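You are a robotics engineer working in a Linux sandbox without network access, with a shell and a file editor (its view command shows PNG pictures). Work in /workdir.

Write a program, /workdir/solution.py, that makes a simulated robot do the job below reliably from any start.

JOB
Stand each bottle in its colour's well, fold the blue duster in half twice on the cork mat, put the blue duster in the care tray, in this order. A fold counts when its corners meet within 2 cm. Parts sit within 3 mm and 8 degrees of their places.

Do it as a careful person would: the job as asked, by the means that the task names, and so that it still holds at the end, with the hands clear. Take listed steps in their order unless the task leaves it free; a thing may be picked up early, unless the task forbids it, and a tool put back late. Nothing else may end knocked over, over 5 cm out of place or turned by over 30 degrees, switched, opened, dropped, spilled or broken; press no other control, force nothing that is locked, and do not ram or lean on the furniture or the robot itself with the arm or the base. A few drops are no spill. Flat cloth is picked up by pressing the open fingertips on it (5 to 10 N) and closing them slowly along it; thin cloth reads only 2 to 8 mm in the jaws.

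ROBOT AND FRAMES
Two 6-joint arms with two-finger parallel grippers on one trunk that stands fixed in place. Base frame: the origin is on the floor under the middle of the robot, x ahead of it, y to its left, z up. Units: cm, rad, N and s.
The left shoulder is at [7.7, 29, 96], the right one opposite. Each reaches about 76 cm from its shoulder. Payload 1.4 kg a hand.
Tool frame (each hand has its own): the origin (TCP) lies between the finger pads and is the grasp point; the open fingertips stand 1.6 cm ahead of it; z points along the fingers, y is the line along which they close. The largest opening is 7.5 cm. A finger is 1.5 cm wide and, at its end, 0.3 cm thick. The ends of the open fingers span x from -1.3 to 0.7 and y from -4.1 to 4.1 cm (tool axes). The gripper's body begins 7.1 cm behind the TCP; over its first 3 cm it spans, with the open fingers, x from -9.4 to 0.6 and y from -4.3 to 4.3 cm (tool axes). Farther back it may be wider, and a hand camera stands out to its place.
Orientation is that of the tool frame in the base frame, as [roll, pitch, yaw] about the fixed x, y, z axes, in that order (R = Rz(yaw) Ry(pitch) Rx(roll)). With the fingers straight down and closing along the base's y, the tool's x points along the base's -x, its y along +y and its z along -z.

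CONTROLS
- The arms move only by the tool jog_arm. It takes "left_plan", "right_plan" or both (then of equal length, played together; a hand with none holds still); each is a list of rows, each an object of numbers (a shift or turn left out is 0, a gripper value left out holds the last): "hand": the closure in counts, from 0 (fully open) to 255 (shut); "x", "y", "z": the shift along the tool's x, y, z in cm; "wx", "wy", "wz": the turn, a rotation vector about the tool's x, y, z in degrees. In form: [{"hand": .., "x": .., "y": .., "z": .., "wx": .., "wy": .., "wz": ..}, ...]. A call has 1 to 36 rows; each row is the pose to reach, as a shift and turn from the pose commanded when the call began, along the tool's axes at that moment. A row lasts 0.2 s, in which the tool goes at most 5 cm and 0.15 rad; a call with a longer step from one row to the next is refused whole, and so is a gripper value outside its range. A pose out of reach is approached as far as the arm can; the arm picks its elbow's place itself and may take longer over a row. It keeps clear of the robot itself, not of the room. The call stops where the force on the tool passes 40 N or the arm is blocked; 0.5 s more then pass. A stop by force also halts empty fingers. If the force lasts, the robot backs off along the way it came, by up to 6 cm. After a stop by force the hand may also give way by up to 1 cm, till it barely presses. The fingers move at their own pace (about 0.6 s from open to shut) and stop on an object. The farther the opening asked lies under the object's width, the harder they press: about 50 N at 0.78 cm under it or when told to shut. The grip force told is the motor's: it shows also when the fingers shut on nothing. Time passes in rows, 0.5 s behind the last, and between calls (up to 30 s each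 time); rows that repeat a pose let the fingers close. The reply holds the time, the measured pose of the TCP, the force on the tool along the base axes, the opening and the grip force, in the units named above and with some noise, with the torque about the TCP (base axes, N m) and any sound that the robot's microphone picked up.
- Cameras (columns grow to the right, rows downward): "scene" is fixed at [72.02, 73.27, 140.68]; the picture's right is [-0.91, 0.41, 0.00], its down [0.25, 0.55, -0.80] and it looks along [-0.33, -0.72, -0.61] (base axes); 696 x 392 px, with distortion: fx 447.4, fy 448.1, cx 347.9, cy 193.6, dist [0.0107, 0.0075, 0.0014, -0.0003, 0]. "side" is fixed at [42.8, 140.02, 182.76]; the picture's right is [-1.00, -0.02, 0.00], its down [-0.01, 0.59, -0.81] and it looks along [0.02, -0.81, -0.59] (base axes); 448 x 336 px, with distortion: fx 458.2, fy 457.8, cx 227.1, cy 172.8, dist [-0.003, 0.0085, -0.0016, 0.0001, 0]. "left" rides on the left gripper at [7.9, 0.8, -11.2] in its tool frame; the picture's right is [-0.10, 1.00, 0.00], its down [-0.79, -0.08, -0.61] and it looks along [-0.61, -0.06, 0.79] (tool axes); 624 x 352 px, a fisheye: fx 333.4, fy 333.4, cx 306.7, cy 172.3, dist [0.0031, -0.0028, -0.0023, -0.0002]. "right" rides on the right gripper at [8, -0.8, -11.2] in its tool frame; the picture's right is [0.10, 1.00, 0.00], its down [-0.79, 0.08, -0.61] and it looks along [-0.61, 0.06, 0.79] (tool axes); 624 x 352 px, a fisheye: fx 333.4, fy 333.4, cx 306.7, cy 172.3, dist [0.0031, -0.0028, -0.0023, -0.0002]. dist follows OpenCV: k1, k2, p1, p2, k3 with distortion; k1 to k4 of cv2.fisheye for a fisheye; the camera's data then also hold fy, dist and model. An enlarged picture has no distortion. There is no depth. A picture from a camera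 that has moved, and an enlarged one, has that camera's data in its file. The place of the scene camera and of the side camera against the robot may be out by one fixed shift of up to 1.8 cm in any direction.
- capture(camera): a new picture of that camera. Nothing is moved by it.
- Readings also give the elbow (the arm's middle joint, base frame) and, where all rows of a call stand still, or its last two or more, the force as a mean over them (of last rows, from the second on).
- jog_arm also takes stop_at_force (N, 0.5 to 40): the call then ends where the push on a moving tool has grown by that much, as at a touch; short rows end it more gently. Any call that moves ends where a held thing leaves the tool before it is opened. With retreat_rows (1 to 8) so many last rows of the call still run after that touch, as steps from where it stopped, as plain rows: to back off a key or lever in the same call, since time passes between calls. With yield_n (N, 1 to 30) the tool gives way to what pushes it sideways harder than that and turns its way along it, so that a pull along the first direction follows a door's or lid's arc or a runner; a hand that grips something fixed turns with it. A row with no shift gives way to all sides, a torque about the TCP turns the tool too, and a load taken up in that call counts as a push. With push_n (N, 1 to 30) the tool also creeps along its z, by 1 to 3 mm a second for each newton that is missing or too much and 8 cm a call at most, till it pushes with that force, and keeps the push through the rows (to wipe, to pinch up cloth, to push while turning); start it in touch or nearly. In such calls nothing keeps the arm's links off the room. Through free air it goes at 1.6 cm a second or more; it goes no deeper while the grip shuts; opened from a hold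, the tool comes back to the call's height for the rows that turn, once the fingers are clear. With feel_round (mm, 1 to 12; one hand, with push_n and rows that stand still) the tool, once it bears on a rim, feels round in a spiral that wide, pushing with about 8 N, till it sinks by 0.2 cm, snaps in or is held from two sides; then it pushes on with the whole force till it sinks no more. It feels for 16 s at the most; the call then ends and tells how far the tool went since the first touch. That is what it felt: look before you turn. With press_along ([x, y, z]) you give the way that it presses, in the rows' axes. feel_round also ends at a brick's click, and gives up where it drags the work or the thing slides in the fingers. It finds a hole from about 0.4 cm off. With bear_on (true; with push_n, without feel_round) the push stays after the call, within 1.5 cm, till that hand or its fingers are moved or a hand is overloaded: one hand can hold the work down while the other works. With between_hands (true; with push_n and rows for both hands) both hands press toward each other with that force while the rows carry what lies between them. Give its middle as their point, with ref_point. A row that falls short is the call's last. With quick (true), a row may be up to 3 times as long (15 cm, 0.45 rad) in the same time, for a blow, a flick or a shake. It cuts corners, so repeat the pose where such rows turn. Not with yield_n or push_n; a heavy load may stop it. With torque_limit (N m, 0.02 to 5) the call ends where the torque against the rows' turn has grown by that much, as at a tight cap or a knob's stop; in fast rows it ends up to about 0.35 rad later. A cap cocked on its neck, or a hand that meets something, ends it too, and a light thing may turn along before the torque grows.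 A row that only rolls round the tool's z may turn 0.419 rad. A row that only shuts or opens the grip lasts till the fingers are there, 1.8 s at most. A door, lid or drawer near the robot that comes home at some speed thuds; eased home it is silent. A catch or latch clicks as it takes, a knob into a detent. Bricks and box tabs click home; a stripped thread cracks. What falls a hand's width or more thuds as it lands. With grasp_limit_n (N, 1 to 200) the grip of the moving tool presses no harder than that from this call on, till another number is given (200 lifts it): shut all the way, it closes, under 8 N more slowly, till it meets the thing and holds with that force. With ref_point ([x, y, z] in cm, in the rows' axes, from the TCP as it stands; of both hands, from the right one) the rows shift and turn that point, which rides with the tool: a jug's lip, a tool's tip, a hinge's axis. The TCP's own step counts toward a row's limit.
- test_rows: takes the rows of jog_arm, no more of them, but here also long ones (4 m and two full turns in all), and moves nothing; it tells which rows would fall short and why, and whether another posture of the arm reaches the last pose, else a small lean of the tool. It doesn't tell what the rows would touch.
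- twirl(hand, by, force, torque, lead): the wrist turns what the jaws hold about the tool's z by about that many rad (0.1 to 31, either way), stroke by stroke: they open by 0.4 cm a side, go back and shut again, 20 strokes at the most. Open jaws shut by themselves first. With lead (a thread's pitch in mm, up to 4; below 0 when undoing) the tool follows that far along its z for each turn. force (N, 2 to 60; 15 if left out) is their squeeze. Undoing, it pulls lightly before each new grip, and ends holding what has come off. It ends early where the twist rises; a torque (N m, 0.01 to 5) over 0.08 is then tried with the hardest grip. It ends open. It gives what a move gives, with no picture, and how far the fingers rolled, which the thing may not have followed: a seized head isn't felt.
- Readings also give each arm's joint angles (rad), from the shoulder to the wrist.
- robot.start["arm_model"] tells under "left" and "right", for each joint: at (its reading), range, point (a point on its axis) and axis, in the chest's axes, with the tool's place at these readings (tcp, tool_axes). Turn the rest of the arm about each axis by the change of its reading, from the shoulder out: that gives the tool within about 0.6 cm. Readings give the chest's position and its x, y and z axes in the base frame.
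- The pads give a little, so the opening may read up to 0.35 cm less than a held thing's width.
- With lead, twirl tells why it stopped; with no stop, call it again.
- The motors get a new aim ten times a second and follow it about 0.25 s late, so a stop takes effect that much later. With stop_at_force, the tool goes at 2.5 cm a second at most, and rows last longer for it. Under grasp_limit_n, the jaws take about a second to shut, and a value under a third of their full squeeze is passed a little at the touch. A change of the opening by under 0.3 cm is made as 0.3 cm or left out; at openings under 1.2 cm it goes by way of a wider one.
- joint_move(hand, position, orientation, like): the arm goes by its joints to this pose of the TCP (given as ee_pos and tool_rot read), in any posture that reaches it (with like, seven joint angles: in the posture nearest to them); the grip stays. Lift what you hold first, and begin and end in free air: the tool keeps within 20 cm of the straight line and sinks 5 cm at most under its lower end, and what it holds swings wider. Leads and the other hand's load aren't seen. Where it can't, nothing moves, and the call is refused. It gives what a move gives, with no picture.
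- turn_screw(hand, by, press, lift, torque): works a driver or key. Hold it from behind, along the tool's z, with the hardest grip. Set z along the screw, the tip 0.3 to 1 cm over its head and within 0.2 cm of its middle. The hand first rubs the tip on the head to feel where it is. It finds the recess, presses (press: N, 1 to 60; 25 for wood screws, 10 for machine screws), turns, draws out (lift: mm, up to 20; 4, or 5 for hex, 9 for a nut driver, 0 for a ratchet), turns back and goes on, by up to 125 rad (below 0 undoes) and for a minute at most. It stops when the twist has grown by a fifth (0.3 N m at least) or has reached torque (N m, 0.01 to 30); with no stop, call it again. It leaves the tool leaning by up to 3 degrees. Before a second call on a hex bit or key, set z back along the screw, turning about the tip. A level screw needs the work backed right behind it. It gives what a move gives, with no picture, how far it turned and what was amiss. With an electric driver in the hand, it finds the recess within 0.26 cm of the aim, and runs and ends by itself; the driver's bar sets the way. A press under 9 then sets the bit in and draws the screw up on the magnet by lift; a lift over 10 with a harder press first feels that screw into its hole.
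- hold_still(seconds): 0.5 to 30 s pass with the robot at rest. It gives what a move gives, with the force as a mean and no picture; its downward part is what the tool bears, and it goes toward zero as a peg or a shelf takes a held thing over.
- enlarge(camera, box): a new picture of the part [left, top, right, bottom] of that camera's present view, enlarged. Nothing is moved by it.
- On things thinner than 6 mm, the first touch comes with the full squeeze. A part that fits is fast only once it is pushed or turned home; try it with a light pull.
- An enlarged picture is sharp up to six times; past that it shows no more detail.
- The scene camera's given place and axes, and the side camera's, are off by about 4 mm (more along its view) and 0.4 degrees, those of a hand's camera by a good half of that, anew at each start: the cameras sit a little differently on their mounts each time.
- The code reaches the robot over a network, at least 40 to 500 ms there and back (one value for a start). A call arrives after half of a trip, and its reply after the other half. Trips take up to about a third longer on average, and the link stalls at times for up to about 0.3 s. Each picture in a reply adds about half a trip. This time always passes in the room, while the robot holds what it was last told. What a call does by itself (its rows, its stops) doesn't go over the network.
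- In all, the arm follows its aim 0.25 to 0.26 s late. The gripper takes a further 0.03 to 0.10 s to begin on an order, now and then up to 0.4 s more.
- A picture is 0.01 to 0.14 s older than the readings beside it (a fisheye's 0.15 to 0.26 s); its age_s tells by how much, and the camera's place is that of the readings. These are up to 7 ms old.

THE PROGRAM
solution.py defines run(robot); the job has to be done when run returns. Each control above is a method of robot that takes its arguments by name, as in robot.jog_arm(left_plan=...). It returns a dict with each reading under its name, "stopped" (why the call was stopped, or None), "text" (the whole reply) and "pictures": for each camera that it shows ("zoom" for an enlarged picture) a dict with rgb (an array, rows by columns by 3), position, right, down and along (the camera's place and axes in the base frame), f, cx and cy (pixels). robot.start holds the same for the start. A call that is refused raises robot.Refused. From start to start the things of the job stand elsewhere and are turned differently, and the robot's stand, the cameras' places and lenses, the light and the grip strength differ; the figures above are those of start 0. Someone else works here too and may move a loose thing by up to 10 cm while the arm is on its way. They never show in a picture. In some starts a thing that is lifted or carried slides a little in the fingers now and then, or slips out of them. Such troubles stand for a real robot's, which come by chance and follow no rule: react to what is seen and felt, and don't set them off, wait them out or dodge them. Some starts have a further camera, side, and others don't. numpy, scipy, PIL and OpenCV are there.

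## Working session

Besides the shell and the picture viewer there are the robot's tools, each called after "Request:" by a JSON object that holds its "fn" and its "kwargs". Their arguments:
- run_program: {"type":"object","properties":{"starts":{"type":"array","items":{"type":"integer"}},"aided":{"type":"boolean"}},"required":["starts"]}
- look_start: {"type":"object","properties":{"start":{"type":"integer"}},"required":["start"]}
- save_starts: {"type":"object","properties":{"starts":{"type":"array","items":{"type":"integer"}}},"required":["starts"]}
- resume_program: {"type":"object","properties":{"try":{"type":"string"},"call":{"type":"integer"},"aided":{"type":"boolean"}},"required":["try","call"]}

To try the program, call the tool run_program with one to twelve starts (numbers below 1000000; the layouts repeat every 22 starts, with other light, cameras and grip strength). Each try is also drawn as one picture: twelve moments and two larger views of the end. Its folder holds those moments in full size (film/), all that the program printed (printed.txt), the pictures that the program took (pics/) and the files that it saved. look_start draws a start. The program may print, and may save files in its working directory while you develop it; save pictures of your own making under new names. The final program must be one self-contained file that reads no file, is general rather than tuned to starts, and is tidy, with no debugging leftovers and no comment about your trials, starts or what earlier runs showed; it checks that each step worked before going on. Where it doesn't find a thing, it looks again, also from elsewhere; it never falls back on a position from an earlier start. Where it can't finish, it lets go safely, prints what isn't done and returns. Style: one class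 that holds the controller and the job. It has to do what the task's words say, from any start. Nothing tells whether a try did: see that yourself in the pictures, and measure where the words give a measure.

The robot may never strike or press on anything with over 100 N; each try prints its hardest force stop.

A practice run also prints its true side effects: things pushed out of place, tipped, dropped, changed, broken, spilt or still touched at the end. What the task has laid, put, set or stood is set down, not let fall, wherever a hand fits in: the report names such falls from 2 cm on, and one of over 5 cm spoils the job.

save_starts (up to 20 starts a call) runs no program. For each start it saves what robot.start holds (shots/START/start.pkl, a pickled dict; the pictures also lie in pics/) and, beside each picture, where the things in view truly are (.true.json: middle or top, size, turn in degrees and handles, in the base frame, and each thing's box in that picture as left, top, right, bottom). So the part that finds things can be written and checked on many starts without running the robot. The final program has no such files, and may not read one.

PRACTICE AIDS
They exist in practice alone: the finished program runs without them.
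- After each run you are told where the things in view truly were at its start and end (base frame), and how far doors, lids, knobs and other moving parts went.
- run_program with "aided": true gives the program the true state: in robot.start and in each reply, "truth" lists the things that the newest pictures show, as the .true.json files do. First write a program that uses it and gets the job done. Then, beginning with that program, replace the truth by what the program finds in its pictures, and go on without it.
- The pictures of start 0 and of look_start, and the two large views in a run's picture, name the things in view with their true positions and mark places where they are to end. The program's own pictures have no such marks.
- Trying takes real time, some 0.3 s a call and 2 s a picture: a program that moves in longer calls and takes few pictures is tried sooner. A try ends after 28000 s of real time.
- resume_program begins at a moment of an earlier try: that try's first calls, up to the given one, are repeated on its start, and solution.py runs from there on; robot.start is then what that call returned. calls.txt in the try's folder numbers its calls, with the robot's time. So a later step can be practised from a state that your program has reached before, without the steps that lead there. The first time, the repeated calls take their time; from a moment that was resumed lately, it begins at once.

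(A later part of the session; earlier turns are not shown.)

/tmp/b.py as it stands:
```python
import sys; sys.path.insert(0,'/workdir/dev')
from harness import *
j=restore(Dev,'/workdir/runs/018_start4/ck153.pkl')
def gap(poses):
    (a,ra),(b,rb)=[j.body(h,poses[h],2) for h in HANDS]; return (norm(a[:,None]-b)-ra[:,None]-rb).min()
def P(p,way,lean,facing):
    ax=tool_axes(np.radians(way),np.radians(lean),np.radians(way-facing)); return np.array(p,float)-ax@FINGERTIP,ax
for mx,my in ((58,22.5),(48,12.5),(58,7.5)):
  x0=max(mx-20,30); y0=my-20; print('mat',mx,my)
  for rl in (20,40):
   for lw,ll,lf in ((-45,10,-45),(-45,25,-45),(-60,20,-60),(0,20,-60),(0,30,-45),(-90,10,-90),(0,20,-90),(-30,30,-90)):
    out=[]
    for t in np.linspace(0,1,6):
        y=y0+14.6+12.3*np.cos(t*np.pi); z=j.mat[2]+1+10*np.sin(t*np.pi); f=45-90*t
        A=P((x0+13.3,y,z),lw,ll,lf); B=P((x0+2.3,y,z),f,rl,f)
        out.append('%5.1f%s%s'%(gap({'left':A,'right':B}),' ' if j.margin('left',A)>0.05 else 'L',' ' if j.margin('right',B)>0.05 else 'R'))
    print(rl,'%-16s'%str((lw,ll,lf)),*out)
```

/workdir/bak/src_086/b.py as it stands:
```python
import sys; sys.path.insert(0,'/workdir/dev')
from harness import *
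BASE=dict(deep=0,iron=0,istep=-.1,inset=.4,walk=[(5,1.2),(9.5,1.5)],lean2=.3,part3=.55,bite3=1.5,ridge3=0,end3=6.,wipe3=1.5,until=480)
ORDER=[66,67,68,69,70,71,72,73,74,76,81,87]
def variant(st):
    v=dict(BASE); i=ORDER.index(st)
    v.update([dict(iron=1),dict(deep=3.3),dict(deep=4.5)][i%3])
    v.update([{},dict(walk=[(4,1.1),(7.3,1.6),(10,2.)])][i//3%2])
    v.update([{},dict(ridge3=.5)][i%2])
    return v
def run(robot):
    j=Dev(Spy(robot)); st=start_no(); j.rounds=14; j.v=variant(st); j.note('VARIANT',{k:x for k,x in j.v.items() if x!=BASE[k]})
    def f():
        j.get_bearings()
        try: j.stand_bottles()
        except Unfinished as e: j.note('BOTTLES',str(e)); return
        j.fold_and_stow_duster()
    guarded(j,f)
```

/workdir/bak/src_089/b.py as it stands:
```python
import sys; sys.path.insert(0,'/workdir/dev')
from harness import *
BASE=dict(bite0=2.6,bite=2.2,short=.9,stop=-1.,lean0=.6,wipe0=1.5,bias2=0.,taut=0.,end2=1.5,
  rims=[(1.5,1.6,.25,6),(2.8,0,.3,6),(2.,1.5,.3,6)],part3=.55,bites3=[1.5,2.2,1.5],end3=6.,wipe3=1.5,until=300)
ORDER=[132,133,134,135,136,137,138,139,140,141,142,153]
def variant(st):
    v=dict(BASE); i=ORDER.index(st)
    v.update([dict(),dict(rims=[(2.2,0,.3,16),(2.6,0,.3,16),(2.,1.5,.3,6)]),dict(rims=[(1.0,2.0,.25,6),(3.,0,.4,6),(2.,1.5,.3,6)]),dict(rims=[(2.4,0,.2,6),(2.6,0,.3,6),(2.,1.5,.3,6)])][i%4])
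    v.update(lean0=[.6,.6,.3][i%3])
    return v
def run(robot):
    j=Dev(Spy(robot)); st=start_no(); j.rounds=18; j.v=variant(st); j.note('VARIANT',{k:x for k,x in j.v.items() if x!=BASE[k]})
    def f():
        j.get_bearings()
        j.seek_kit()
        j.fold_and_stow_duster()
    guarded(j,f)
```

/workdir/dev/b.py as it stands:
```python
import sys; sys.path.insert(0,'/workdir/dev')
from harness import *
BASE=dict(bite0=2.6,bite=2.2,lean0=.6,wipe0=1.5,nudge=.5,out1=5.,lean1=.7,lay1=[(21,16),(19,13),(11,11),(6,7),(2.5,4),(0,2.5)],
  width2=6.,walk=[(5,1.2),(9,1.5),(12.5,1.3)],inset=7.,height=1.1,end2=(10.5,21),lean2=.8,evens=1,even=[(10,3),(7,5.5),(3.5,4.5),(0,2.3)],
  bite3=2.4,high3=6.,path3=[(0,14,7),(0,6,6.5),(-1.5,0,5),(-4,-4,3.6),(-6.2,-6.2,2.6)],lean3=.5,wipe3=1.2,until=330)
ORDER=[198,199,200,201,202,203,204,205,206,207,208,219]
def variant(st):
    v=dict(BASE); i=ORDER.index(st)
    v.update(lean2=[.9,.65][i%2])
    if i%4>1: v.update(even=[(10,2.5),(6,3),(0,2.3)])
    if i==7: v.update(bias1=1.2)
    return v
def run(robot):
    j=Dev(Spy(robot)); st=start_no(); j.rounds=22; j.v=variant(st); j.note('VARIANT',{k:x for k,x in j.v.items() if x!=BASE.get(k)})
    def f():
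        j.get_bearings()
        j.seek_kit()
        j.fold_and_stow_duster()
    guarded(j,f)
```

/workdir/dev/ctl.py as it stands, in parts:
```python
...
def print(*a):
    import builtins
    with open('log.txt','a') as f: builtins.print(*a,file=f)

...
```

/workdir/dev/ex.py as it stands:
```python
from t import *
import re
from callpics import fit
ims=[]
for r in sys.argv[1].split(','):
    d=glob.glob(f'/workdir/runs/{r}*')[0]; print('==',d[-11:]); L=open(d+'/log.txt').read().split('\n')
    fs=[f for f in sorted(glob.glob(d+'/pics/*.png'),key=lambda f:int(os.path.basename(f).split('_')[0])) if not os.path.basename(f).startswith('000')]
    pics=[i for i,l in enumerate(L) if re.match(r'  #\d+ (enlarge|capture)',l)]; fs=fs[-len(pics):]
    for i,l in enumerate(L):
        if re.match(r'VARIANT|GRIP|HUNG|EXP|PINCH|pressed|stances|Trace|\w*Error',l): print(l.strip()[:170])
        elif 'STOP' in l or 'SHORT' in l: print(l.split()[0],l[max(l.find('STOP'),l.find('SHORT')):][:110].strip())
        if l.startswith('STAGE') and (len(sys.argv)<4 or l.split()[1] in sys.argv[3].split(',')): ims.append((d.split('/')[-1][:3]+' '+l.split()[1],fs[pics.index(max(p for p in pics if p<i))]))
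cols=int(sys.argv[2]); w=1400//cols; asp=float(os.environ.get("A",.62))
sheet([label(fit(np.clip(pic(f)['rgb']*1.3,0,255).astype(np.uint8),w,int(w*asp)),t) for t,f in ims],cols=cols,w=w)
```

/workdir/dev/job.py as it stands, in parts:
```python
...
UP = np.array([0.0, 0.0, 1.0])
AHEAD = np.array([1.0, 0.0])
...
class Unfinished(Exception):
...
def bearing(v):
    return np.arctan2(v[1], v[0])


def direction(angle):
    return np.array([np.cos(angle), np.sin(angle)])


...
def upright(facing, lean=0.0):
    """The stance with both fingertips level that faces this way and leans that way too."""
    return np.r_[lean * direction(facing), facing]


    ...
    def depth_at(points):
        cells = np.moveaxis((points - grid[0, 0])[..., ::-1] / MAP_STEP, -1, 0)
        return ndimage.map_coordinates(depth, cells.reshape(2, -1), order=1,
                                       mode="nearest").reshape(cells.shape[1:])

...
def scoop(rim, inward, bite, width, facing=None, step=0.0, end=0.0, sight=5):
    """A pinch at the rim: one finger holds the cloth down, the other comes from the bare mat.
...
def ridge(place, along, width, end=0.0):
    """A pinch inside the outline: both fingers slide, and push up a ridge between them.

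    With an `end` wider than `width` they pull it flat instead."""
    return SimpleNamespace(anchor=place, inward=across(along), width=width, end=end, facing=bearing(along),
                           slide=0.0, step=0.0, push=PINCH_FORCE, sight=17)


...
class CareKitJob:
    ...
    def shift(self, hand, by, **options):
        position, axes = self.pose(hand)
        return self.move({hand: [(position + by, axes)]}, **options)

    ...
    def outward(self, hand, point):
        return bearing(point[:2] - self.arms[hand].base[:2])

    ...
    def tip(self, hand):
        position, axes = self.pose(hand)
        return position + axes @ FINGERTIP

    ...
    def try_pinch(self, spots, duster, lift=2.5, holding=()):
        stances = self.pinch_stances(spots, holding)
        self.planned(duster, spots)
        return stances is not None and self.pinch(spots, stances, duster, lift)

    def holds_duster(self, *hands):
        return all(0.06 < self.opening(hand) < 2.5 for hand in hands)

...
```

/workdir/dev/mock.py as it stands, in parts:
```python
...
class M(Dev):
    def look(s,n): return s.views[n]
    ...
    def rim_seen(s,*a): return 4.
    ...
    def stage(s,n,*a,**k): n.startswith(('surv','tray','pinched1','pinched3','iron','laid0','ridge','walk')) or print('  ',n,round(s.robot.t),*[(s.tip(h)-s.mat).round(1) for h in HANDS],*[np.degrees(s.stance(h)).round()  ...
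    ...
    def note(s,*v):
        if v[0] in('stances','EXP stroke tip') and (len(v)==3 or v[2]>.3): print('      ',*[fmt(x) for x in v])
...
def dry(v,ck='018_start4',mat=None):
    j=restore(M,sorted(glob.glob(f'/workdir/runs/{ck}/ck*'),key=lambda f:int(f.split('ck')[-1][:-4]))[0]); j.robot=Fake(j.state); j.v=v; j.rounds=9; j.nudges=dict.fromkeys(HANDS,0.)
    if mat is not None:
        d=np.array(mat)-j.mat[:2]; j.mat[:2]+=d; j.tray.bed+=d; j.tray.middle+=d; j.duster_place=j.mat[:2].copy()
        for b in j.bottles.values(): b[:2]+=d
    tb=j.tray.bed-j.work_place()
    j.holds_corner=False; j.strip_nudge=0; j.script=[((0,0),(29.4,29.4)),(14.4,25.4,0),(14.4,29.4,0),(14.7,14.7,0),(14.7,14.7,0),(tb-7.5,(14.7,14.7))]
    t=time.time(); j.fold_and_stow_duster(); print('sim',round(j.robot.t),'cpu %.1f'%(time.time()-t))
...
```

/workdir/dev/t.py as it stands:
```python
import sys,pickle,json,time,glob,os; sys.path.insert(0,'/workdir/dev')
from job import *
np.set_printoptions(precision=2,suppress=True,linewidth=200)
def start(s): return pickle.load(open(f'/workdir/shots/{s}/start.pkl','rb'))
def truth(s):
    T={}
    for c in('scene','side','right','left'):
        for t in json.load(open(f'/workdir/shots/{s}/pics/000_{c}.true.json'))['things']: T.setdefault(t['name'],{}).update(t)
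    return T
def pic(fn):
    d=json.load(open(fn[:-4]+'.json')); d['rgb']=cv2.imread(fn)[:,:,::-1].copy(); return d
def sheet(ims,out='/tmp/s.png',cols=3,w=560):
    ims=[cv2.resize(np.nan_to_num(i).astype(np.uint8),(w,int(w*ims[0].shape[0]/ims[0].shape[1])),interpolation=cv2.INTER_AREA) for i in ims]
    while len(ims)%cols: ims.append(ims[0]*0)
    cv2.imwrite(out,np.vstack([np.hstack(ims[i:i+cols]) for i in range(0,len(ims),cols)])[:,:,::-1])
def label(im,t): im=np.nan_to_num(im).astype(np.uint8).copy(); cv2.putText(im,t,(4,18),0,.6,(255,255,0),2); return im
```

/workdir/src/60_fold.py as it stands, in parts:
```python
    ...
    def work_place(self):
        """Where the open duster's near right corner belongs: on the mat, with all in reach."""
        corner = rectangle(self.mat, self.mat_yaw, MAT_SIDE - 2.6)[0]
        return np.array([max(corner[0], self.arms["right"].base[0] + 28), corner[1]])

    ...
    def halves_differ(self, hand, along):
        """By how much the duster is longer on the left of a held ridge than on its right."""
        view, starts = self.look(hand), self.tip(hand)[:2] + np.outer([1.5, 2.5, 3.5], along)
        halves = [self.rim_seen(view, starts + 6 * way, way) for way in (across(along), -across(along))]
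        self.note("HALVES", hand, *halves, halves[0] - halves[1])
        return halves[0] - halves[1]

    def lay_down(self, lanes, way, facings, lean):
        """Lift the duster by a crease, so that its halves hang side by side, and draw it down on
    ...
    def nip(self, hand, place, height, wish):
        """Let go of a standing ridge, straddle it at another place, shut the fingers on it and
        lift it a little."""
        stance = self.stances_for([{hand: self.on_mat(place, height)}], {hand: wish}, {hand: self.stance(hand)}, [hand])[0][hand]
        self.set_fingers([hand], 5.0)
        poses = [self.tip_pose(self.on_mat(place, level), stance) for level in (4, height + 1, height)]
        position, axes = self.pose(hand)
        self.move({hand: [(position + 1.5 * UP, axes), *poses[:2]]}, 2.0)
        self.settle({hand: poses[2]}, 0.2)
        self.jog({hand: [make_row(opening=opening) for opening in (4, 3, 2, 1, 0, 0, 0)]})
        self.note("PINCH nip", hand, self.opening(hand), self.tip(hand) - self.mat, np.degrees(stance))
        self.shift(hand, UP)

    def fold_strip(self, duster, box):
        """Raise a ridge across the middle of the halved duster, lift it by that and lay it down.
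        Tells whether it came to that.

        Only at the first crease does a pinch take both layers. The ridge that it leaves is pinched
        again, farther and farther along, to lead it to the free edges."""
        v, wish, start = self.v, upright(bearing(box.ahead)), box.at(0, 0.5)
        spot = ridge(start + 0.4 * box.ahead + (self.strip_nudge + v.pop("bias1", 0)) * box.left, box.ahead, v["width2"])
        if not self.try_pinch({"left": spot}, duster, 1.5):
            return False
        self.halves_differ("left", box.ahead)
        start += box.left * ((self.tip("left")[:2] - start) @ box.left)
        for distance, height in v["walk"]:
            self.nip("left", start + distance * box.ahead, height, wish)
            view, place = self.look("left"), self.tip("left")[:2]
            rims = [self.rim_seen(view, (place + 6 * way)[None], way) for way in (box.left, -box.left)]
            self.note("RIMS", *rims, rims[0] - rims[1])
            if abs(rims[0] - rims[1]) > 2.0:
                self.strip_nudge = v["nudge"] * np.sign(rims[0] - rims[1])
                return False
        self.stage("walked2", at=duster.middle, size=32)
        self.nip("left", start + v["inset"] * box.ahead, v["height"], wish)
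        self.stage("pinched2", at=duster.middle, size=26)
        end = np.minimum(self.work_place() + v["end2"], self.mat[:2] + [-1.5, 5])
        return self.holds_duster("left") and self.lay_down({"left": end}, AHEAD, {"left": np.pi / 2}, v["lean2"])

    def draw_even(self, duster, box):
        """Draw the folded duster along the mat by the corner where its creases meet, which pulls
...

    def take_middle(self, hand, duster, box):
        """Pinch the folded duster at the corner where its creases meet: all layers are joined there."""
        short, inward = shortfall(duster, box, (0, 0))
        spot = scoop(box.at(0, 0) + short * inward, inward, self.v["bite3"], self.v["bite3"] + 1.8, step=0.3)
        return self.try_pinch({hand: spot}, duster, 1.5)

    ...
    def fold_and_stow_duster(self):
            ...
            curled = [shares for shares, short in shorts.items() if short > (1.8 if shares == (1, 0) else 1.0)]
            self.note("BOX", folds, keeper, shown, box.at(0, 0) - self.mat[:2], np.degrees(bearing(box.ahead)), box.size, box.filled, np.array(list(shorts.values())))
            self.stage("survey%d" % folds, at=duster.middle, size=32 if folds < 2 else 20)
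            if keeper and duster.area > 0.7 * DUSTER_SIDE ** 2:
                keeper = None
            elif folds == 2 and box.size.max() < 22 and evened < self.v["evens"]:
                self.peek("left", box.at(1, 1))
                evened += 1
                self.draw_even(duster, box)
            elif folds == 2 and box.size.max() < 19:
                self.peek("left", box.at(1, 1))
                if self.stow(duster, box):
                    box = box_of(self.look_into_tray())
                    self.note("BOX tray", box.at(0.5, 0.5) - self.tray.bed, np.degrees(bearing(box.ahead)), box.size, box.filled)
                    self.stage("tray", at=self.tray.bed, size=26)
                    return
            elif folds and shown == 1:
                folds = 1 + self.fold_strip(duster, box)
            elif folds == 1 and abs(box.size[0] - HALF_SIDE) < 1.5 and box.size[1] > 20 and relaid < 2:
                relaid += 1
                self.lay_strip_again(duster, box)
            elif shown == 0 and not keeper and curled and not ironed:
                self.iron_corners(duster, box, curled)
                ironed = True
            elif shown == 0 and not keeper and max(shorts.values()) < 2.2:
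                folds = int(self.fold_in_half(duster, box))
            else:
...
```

```bash
cd /workdir/dev; A=.7 python3 ex.py 093_start198,093_start204,093_start205,093_start206,093_start207,093_start208 6 pinched2,hung2,laid2,survey2 | grep -E "==|EXP (laid2|hung2|pinched2|laid3)|PINCH nip" | cut -c1-150 | sed 's/) d .*//'
```

```text
== 93_start198
PINCH nip left 0.33 [-10.39  -4.56   1.02] [ 0. -0.  0.]
PINCH nip left 0.26 [-6.37 -4.63  1.36] [0. 0. 0.]
PINCH nip left 0.36 [-2.82 -4.85  1.38] [ 0. -0.  0.]
PINCH nip left 0.40 [-8.34 -4.62  1.01] [0. 0. 0.]
EXP pinched2 ((-3.00, 6.80, 0.10), (-3.00, 5.90, 1.20), (-1.40, -14.50, 0.10), (-2.70, -16.20, 0.50)
EXP hung2 ((10.70, 4.70, 3.50), (9.30, 4.30, 5.00), (10.90, 5.10, 5.40), (11.80, 4.50, 3.90)
EXP laid2 ((3.30, 7.90, 0.80), (1.10, 6.00, 0.10), (1.80, 8.50, 1.40), (3.40, 7.20, 1.60)
EXP laid3 ((-4.50, 0.00, 0.10), (-6.40, 0.60, 0.10), (-6.20, 0.80, 0.40), (-4.50, -0.60, 0.90)
== 93_start204
PINCH nip left 0.32 [-3.95 -4.36  1.19] [ 0. -0.  0.]
PINCH nip left 0.34 [-0.24 -4.21  0.99] [0. 0. 0.]
PINCH nip left 0.42 [ 3.48 -4.34  1.43] [ 4.3  -0.    0.05]
PINCH nip left 0.34 [-2.17 -4.41  0.96] [0. 0. 0.]
EXP pinched2 ((2.80, 7.20, 0.10), (2.80, 7.00, 0.60), (4.10, -15.90, 0.20), (3.80, -15.60, 0.10)
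EXP hung2 ((18.50, 5.10, 3.50), (17.10, 3.90, 4.00), (18.10, 5.50, 4.40), (18.80, 4.90, 3.70)
EXP laid2 ((9.50, 7.40, 0.20), (9.10, 6.70, 0.10), (9.10, 8.50, 0.20), (9.60, 7.60, 0.40)
EXP laid3 ((-1.70, 1.50, 0.20), (-1.80, 0.90, 0.10), (-2.50, 2.10, 0.40), (-1.70, 1.70, 0.40)
== 93_start205
PINCH nip left 0.37 [-4.15 -3.48  1.02] [ 0.   -0.    2.39]
PINCH nip left 0.65 [-4.59 -5.12  1.05] [-0.    0.    0.56]
PINCH nip left 0.31 [-0.46 -5.31  1.44] [ 0.   -0.    0.56]
PINCH nip left 0.36 [ 3.11 -5.2   1.08] [6.6  0.09 0.83]
PINCH nip left 0.29 [-2.46 -5.44  1.35] [-0.    0.    0.56]
EXP pinched2 ((3.90, 6.60, 1.10), (3.40, 8.10, 0.10), (3.70, -18.60, 0.30), (3.70, -16.40, 0.30)
EXP hung2 ((17.10, 3.50, 2.80), (19.00, 4.60, 1.50), (19.10, 4.90, 1.50), (19.40, 4.90, 4.00)
EXP laid2 ((8.70, 4.60, 0.10), (11.40, 6.60, 0.10), (11.20, 7.20, 1.00), (9.30, 7.50, 0.40)
== 93_start206
PINCH nip left 0.36 [-10.83  -4.96   0.92] [ 0.    0.   -1.91]
PINCH nip left 0.29 [-6.77 -5.28  1.36] [ 0.    0.   -1.91]
PINCH nip left 0.38 [-3.12 -5.38  1.38] [ 1.08 -0.04 -1.89]
PINCH nip left 0.29 [-10.78  -3.78   1.12] [ 0. -0.  0.]
PINCH nip left 0.31 [-6.65 -3.9   1.62] [0. 0. 0.]
PINCH nip left 0.36 [-3.08 -3.97  1.31] [ 0. -0.  0.]
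PINCH nip left 0.34 [-8.57 -4.05  1.05] [0. 0. 0.]
EXP pinched2 ((-2.70, -16.00, 0.10), (-2.90, -14.40, 0.40), (-2.40, 6.40, 0.70), (-2.80, 7.00, 1.00)
EXP hung2 ((12.20, 5.20, 2.10), (12.90, 4.70, 3.60), (10.90, 4.60, 3.30), (11.50, 4.00, 2.70)
EXP laid2 ((4.00, 7.10, 0.40), (2.60, 6.70, 0.80), (2.20, 7.10, 0.10), (3.80, 6.50, 0.10)
EXP laid3 ((-5.20, -1.40, 0.50), (-6.60, -1.50, 0.90), (-6.60, -0.80, 0.10), (-5.20, -1.70, 0.10)
== 93_start207
PINCH nip left 0.37 [-10.72  -5.09   0.99] [0. 0. 0.]
PINCH nip left 0.30 [-10.51  -4.     0.99] [ 0. -0.  0.]
PINCH nip left 0.26 [-6.48 -4.01  1.64] [ 0. -0.  0.]
PINCH nip left 0.41 [-3.1  -3.95  0.91] [ 0. -0.  0.]
PINCH nip left 0.33 [-8.27 -4.11  1.37] [0. 0. 0.]
EXP pinched2 ((-2.90, 8.40, 0.10), (-3.00, 6.70, 0.30), (-0.50, -13.20, 0.10), (-2.20, -15.80, 0.30)
EXP hung2 ((12.20, 5.50, 2.00), (10.30, 5.80, 4.30), (12.00, 7.40, 4.80), (13.40, 5.50, 2.20)
EXP laid2 ((3.90, 7.30, 0.20), (1.30, 7.80, 0.30), (0.80, 9.20, 0.10), (4.00, 7.00, 0.20)
== 93_start208
PINCH nip left 0.33 [ 0.38 -4.82  0.99] [0. 0. 0.]
PINCH nip left 0.33 [ 4.41 -4.95  1.29] [0. 0. 0.]
PINCH nip left 0.49 [ 7.77 -4.91  0.93] [ 0.67 -0.    0.01]
PINCH nip left 0.40 [ 2.34 -5.04  0.91] [ 0. -0.  0.]
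EXP pinched2 ((7.60, -16.30, 0.10), (7.40, -16.10, 0.30), (8.90, 7.00, 0.60), (8.70, 6.80, 0.40)
EXP hung2 ((20.50, 5.20, 3.40), (21.80, 4.90, 4.10), (18.60, 6.40, 3.50), (19.30, 6.30, 3.50)
EXP laid2 ((10.80, 6.70, 0.70), (10.40, 6.20, 0.80), (9.90, 8.70, 0.40), (10.30, 7.90, 0.10)
EXP laid3 ((1.10, -0.40, 0.60), (0.70, -0.80, 0.80), (0.40, 2.00, 0.40), (0.80, 1.20, 0.10)
```

View /tmp/s.png

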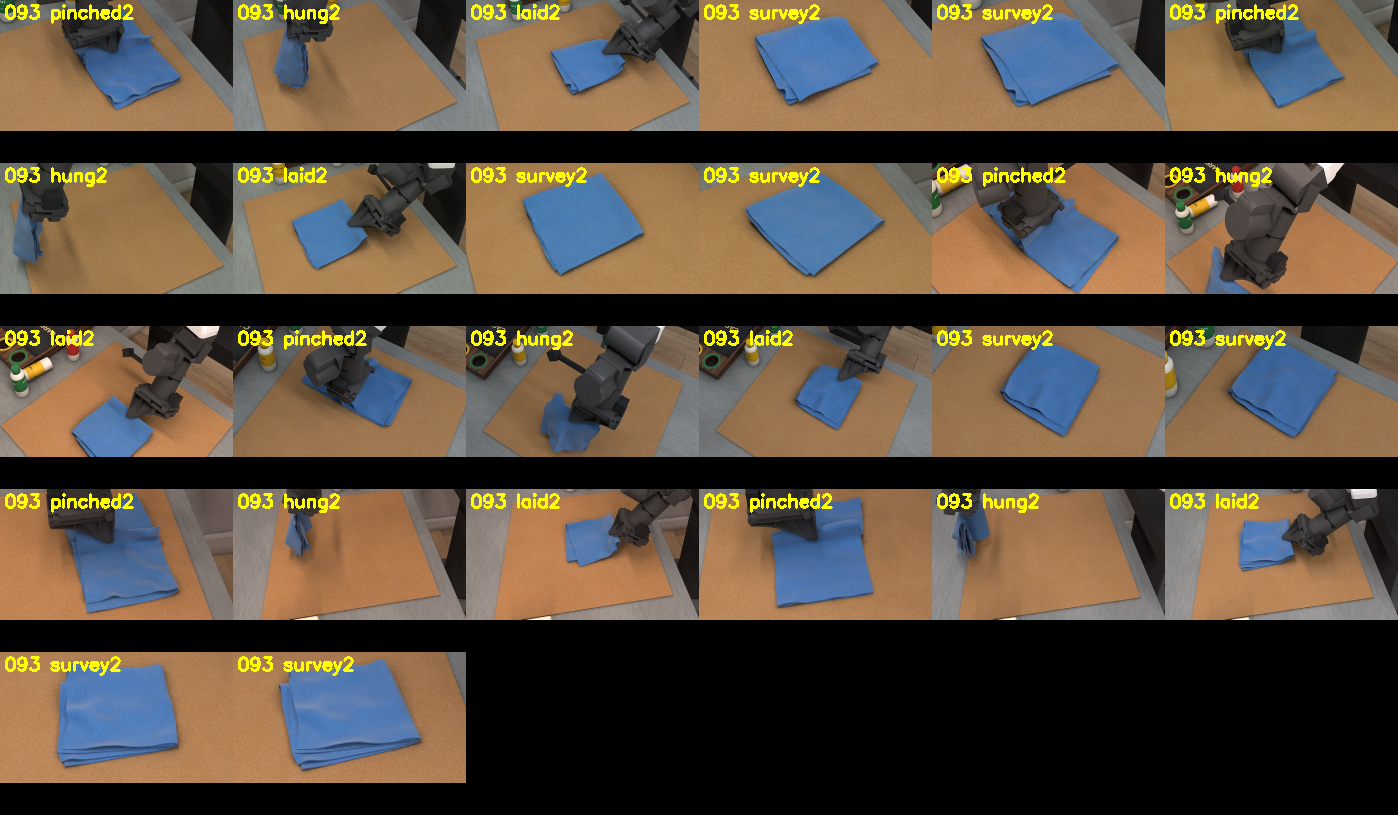

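```bash
cd /workdir/dev; cat > /tmp/p.py <<'E'
import glob,re,numpy as np
for d in sorted(glob.glob('/workdir/runs/09[23]_*')):
    L=open(d+'/log.txt').read().split('\n')
    for i,l in enumerate(L):
        if l.startswith('BOX 1 None 1'):
            seg=[x for x in L[i:i+60] if re.match('seen|tip off|pressed|lifted|HALVES|RIMS|EXP survey1',x)]
            g=lambda k:next((x for x in seg if x.startswith(k)),'')
            num=lambda s:[float(x) for x in re.findall(r'-?\d+\.\d*',s)]
            b=num(l); k=np.array(num(g('EXP survey1'))[:12]).reshape(4,3)
            mid=b[1]+b[4]/2*np.cos(np.radians(b[2]))+b[3]*np.sin(np.radians(b[2]))
            try: print(d[-12:],'boxmid-true %.2f'%(mid-k[:,1].mean()),'seen',num(g('seen'))[1],'off',num(g('tip off'))[:3],'pr',num(g('pressed')),'lift',num(g('lifted')),'H',num(g('HALVES'))[-1],'R',g('RIMS')[5:])
            except Exception as e: pass
E
python3 /tmp/p.py; for r in ../runs/093*; do awk '/^BOX 2/{f=1} f&&/^lifted/{printf "%s ",$2; f=0}' $r/log.txt; done
```

```text
092_start177 boxmid-true 0.14 seen 0.0 off [-0.05, 0.0, 0.83] pr [0.21, -0.12, 0.22] lift [0.24, -0.23, -0.02, 2.08] H 0.37 R 6.20 5.70
092_start178 boxmid-true 0.24 seen 0.0 off [0.09, -0.16, 1.0] pr [0.76, -0.6, 0.06] lift [0.29, -0.1, -0.08, 1.94] H 0.67 R 7.50 7.80
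092_start180 boxmid-true 0.12 seen -0.2 off [-0.04, 0.12, 0.94] pr [0.45, -0.46, 0.42] lift [0.74, -0.38, -0.26, 2.13] H 1.0 R 6.80 6.20
092_start181 boxmid-true -0.08 seen 0.0 off [0.02, -0.01, 0.79] pr [0.52, -0.52, -0.24] lift [0.3, 0.06, -0.08, 0.91] H 1.0 R 6.10 6.20
092_start182 boxmid-true 0.06 seen 0.0 off [-0.03, -0.12, 0.9] pr [0.4, -0.58, -0.19] lift [0.3, -0.34, -0.04, 1.62] H 1.1 R 7.50 4.50
092_start183 boxmid-true 0.23 seen 0.0 off [0.05, -0.01, 0.99] pr [0.39, -0.01, -0.13] lift [0.4, 0.28, 0.21, 1.61] H -1.73 R 
092_start184 boxmid-true 0.27 seen 0.2 off [0.15, -0.02, 0.98] pr [0.51, -0.41, 0.16] lift [0.78, -0.18, -0.02, 2.04] H 0.23 R 6.00 7.10
092_start197 boxmid-true 0.33 seen 0.2 off [-0.01, 0.03, 0.89] pr [0.27, -0.06, 0.19] lift [0.44, -0.33, 0.37, 0.93] H 0.13 R 7.40 7.30
093_start198 boxmid-true -0.22 seen 0.0 off [0.09, 0.08, 0.91] pr [0.46, 0.02, -0.06] lift [0.26, -0.34, 0.34, 2.03] H 0.83 R 6.10 6.90 -0.80
093_start199 boxmid-true 0.91 seen 0.0 off [-0.14, -0.13, 0.86] pr [0.06, -0.32, 0.89] lift [0.29, -0.89, 0.07, 3.52] H -0.2 R 7.00 7.40 -0.40
093_start200 boxmid-true -0.04 seen 0.0 off [-0.1, -0.05, 0.87] pr [0.41, -0.45, 0.13] lift [0.64, -0.43, -0.14, 2.35] H 1.83 R 7.90 6.20 1.70
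093_start202 boxmid-true -0.03 seen 0.0 off [0.25, -0.11, 0.97] pr [1.27, -0.55, 0.46] lift [0.41, 0.15, -0.05, 1.99] H 1.27 R 8.10 4.50 3.60
093_start203 boxmid-true -0.20 seen 0.0 off [-0.1, -0.07, 0.91] pr [0.39, -0.6, -0.39] lift [0.32, -0.2, -0.02, 0.69] H 1.63 R 8.00 5.90 2.10
093_start203 boxmid-true -0.24 seen 0.0 off [-0.05, -0.02, 0.89] pr [0.41, -0.28, -0.2] lift [0.26, -0.1, 0.05, 0.96] H -1.3 R 6.00 8.20 -2.20
093_start203 boxmid-true -0.13 seen 0.0 off [-0.03, 0.17, 0.97] pr [0.53, -0.19, -0.16] lift [0.54, -0.1, 0.27, 1.03] H 1.07 R 8.00 7.20 0.80
093_start204 boxmid-true -0.29 seen 0.0 off [-0.06, -0.06, 0.9] pr [0.32, -0.06, -0.02] lift [0.32, -0.35, 0.22, 1.53] H -1.1 R 6.00 6.00 0.00
093_start205 boxmid-true 0.01 seen 0.2 off [0.01, 0.04, 1.0] pr [0.11, 0.15, 0.16] lift [0.42, -0.17, 0.25, 1.95] H -2.4 R 4.70 8.80 -4.10
093_start205 boxmid-true -0.23 seen 0.0 off [0.08, -0.04, 0.96] pr [0.52, -0.26, 0.16] lift [0.78, 0.01, -0.08, 1.81] H 1.2 R 7.40 6.90 0.50
093_start206 boxmid-true 0.40 seen 0.0 off [-0.05, 0.02, 0.86] pr [0.24, -0.27, -0.07] lift [0.24, -0.3, 0.09, 1.65] H -0.1 R 6.10 6.90 -0.80
093_start206 boxmid-true -0.25 seen 0.0 off [0.01, 0.05, 0.73] pr [0.42, -0.24, 0.0] lift [0.26, -0.1, 0.17, 1.71] H -0.5 R 5.90 7.20 -1.30
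093_start207 boxmid-true -0.03 seen 0.0 off [0.08, -0.03, 0.92] pr [1.06, -0.5, 0.53] lift [0.33, 0.42, -0.12, 3.69] H 1.57 R 7.40 4.60 2.80
093_start207 boxmid-true -0.21 seen 0.0 off [-0.05, -0.01, 0.93] pr [0.32, -0.15, 0.2] lift [0.3, -0.29, 0.25, 2.15] H -1.4 R 6.60 7.40 -0.80
093_start208 boxmid-true -0.12 seen 0.2 off [0.06, 0.05, 0.88] pr [0.88, -0.15, 0.13] lift [0.33, 0.01, 0.27, 2.05] H 0.87 R 6.30 6.30 0.00
093_start219 boxmid-true -0.19 seen 0.2 off [-0.15, 0.05, 0.75] pr [0.25, -0.11, 0.18] lift [0.24, -0.28, 0.38, 1.09] H 0.07 R 6.30 6.30 0.00
0.23 0.23 0.29 0.40 0.53 0.24 0.29 0.26 0.33 
```

```bash
cd /workdir; cp -r src bak/src_093; python3 - <<'E'
s=open('src/60_fold.py').read()
a=s.index("    def fold_strip("); b=s.index("    def take_middle(")
new='''    def lay_square(self):
        """Lay the folded duster, held at the middle of a crease, down toward the robot."""
        end = np.minimum(self.work_place() + self.v["end2"], self.mat[:2] + [-1.5, 5])
        return self.lay_down({"left": end}, AHEAD, {"left": np.pi / 2}, self.v["lean2"])

    def fold_strip(self, duster, box):
        """Raise a ridge across the middle of the halved duster, lift it by that and lay it down.
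        Tells whether it came to that.

        Only at the first crease does a pinch take both layers. The ridge that it leaves is pinched
        again farther along."""
        v, wish, start = self.v, upright(bearing(box.ahead)), box.at(0, 0.5)
        aside = self.strip_nudge - 0.55 * direction(self.outward("left", start)) @ box.left
        if not self.try_pinch({"left": ridge(start + 0.3 * box.ahead + aside * box.left, box.ahead, v["width2"])}, duster, v["lift1"]):
            return False
        self.halves_differ("left", box.ahead)
        start += box.left * ((self.tip("left")[:2] - start) @ box.left)
        for distance, height in v["walk"]:
            self.nip("left", start + distance * box.ahead, height, wish)
            view, place = self.look("left"), self.tip("left")[:2]
            rims = [self.rim_seen(view, (place + 6 * way)[None], way) for way in (box.left, -box.left)]
            self.note("RIMS", *rims, rims[0] - rims[1])
            self.stage("nipped2", at=duster.middle, size=30)
            if abs(rims[0] - rims[1]) > 2.5:
                self.strip_nudge += v["nudge"] * np.sign(rims[0] - rims[1])
                return False
        return self.holds_duster("left") and self.lay_square()

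    def even_out(self, duster, box):
        """Hang the folded duster up by the middle of the crease on its right, so that its layers
        fall into line, and lay it down again with its other crease on the right."""
        edge = box.at(self.v["part"], 0) + np.outer(np.arange(-1, 3, 0.1), box.left)
        rim = edge[np.argmax(duster.depth_at(edge) > 0)]
        spot = scoop(rim, box.left, self.v["bite4"], self.v["bite4"] + 1.8, bearing(box.ahead), step=0.3)
        if self.try_pinch({"left": spot}, duster, 1.5):
            self.stage("pinched4", at=duster.middle, size=22)
            self.lay_square()

'''
s=s[:a]+new+s[b:]
s=s.replace("self.shift(hand, UP)\n","self.shift(hand, self.v[\"lift2\"] * UP)\n")
s=s.replace("                self.draw_even(duster, box)\n","                self.even_out(duster, box)\n            elif folds == 2 and not self.v['stow']:\n                return\n")
s=s.replace("relaid < 2:","relaid < 3:")
open('src/60_fold.py','w').write(s)
s=open('dev/b.py').read()
a=s.index("BASE="); b=s.index("def run")
s=s[:a]+'''BASE=dict(bite0=2.6,bite=2.2,lean0=.6,wipe0=1.5,nudge=.3,out1=5.,lean1=.7,lay1=[(21,16),(19,13),(11,11),(6,7),(2.5,4),(0,2.5)],
  width2=6.,walk=[(6.5,1.1)],lift1=2.5,lift2=1.,end2=(9,21),lean2=.9,evens=3,part=.48,bite4=2.4,stow=False,
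  bite3=2.4,high3=6.,path3=[(0,14,7),(0,6,6.5),(-1.5,0,5),(-4,-4,3.6),(-6.2,-6.2,2.6)],lean3=.5,wipe3=1.2,until=310)
ORDER=[220,221,222,223,224,225,226,227,228,229,230,231]
def variant(st):
    v=dict(BASE); i=ORDER.index(st)
    v.update([{},dict(walk=[(5,1.2),(9,1.5),(7,1.1)],lift1=1.5),dict(walk=[(4.5,1.3),(7.8,1.6)],lift2=2.2)][i%3])
    return v
'''+s[b:]
open('dev/b.py','w').write(s)
E
sh dev/build.sh; cd dev; sed -i 's/(14.7,14.7,0),(14.7,14.7,0),(tb/(14.7,14.7,0),(14.7,14.7,0),(14.7,14.7,0),(14.7,14.7,0),(tb/; s/j.rounds=9/j.rounds=12/' mock.py; python3 mock.py "[(43,12.5),(58,22.5),(58,7.5)]" "dict(evens=1)" | grep -E "hung2|laid[23]|pinched4|tight|MAT|stances|sim"; cp b.py ../solution.py
```

```text
MAT (43, 12.5)
   hung2 95 [19.5  1.2 16. ] [-15.3 -40.3  21.1] [20. -2. 91.] [0. 0. 6.]
   laid2 98 [-1.5  1.2  2.5] [-15.3 -40.3  21.1] [52. -0. 90.] [0. 0. 6.]
   pinched4 117 [ 3.6 -3.8  3. ] [-15.3 -40.3  21.1] [0. 8. 0.] [0. 0. 6.]
   hung2 123 [19.5  1.2 16. ] [-15.3 -40.3  21.1] [20. -2. 91.] [0. 0. 6.]
   laid2 127 [-1.5  1.2  2.5] [-15.3 -40.3  21.1] [52. -0. 90.] [0. 0. 6.]
sim 135 cpu 4.4
MAT (58, 22.5)
   hung2 95 [10.4  1.2 16. ] [-30.3 -50.3  21.1] [29. -1. 93.] [0. 0. 6.]
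   laid2 98 [-10.6   1.2   2.5] [-30.3 -50.3  21.1] [52. -0. 90.] [0. 0. 6.]
   pinched4 117 [-5.5 -3.8  3. ] [-30.3 -50.3  21.1] [ 2.  8. -0.] [0. 0. 6.]
   hung2 124 [10.4  1.2 16. ] [-30.3 -50.3  21.1] [29. -1. 93.] [0. 0. 6.]
   laid2 128 [-10.6   1.2   2.5] [-30.3 -50.3  21.1] [52. -0. 90.] [0. 0. 6.]
sim 135 cpu 4.7
MAT (58, 7.5)
   hung2 95 [10.4  1.2 16. ] [-30.3 -35.3  21.1] [34. -7. 94.] [0. 0. 6.]
   laid2 98 [-10.6   1.2   2.5] [-30.3 -35.3  21.1] [52. -0. 90.] [0. 0. 6.]
   pinched4 117 [-5.5 -3.8  3. ] [-30.3 -35.3  21.1] [18.  7. -1.] [0. 0. 6.]
   hung2 123 [10.4  1.2 16. ] [-30.3 -35.3  21.1] [34. -7. 94.] [0. 0. 6.]
   laid2 126 [-10.6   1.2   2.5] [-30.3 -35.3  21.1] [52. -0. 90.] [0. 0. 6.]
sim 134 cpu 5.5
```

```bash
cd /workdir; ls runs | tail -3; cat dev/b.py; diff dev/b.py solution.py && echo same
```

```text
093_start207
093_start208
093_start219
import sys; sys.path.insert(0,'/workdir/dev')
from harness import *
BASE=dict(bite0=2.6,bite=2.2,lean0=.6,wipe0=1.5,nudge=.3,out1=5.,lean1=.7,lay1=[(21,16),(19,13),(11,11),(6,7),(2.5,4),(0,2.5)],
  width2=6.,walk=[(6.5,1.1)],lift1=2.5,lift2=1.,end2=(9,21),lean2=.9,evens=3,part=.48,bite4=2.4,stow=False,
  bite3=2.4,high3=6.,path3=[(0,14,7),(0,6,6.5),(-1.5,0,5),(-4,-4,3.6),(-6.2,-6.2,2.6)],lean3=.5,wipe3=1.2,until=310)
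ORDER=[220,221,222,223,224,225,226,227,228,229,230,231]
def variant(st):
    v=dict(BASE); i=ORDER.index(st)
    v.update([{},dict(walk=[(5,1.2),(9,1.5),(7,1.1)],lift1=1.5),dict(walk=[(4.5,1.3),(7.8,1.6)],lift2=2.2)][i%3])
    return v
def run(robot):
    j=Dev(Spy(robot)); st=start_no(); j.rounds=22; j.v=variant(st); j.note('VARIANT',{k:x for k,x in j.v.items() if x!=BASE.get(k)})
    def f():
        j.get_bearings()
        j.seek_kit()
        j.fold_and_stow_duster()
    guarded(j,f)
same
```

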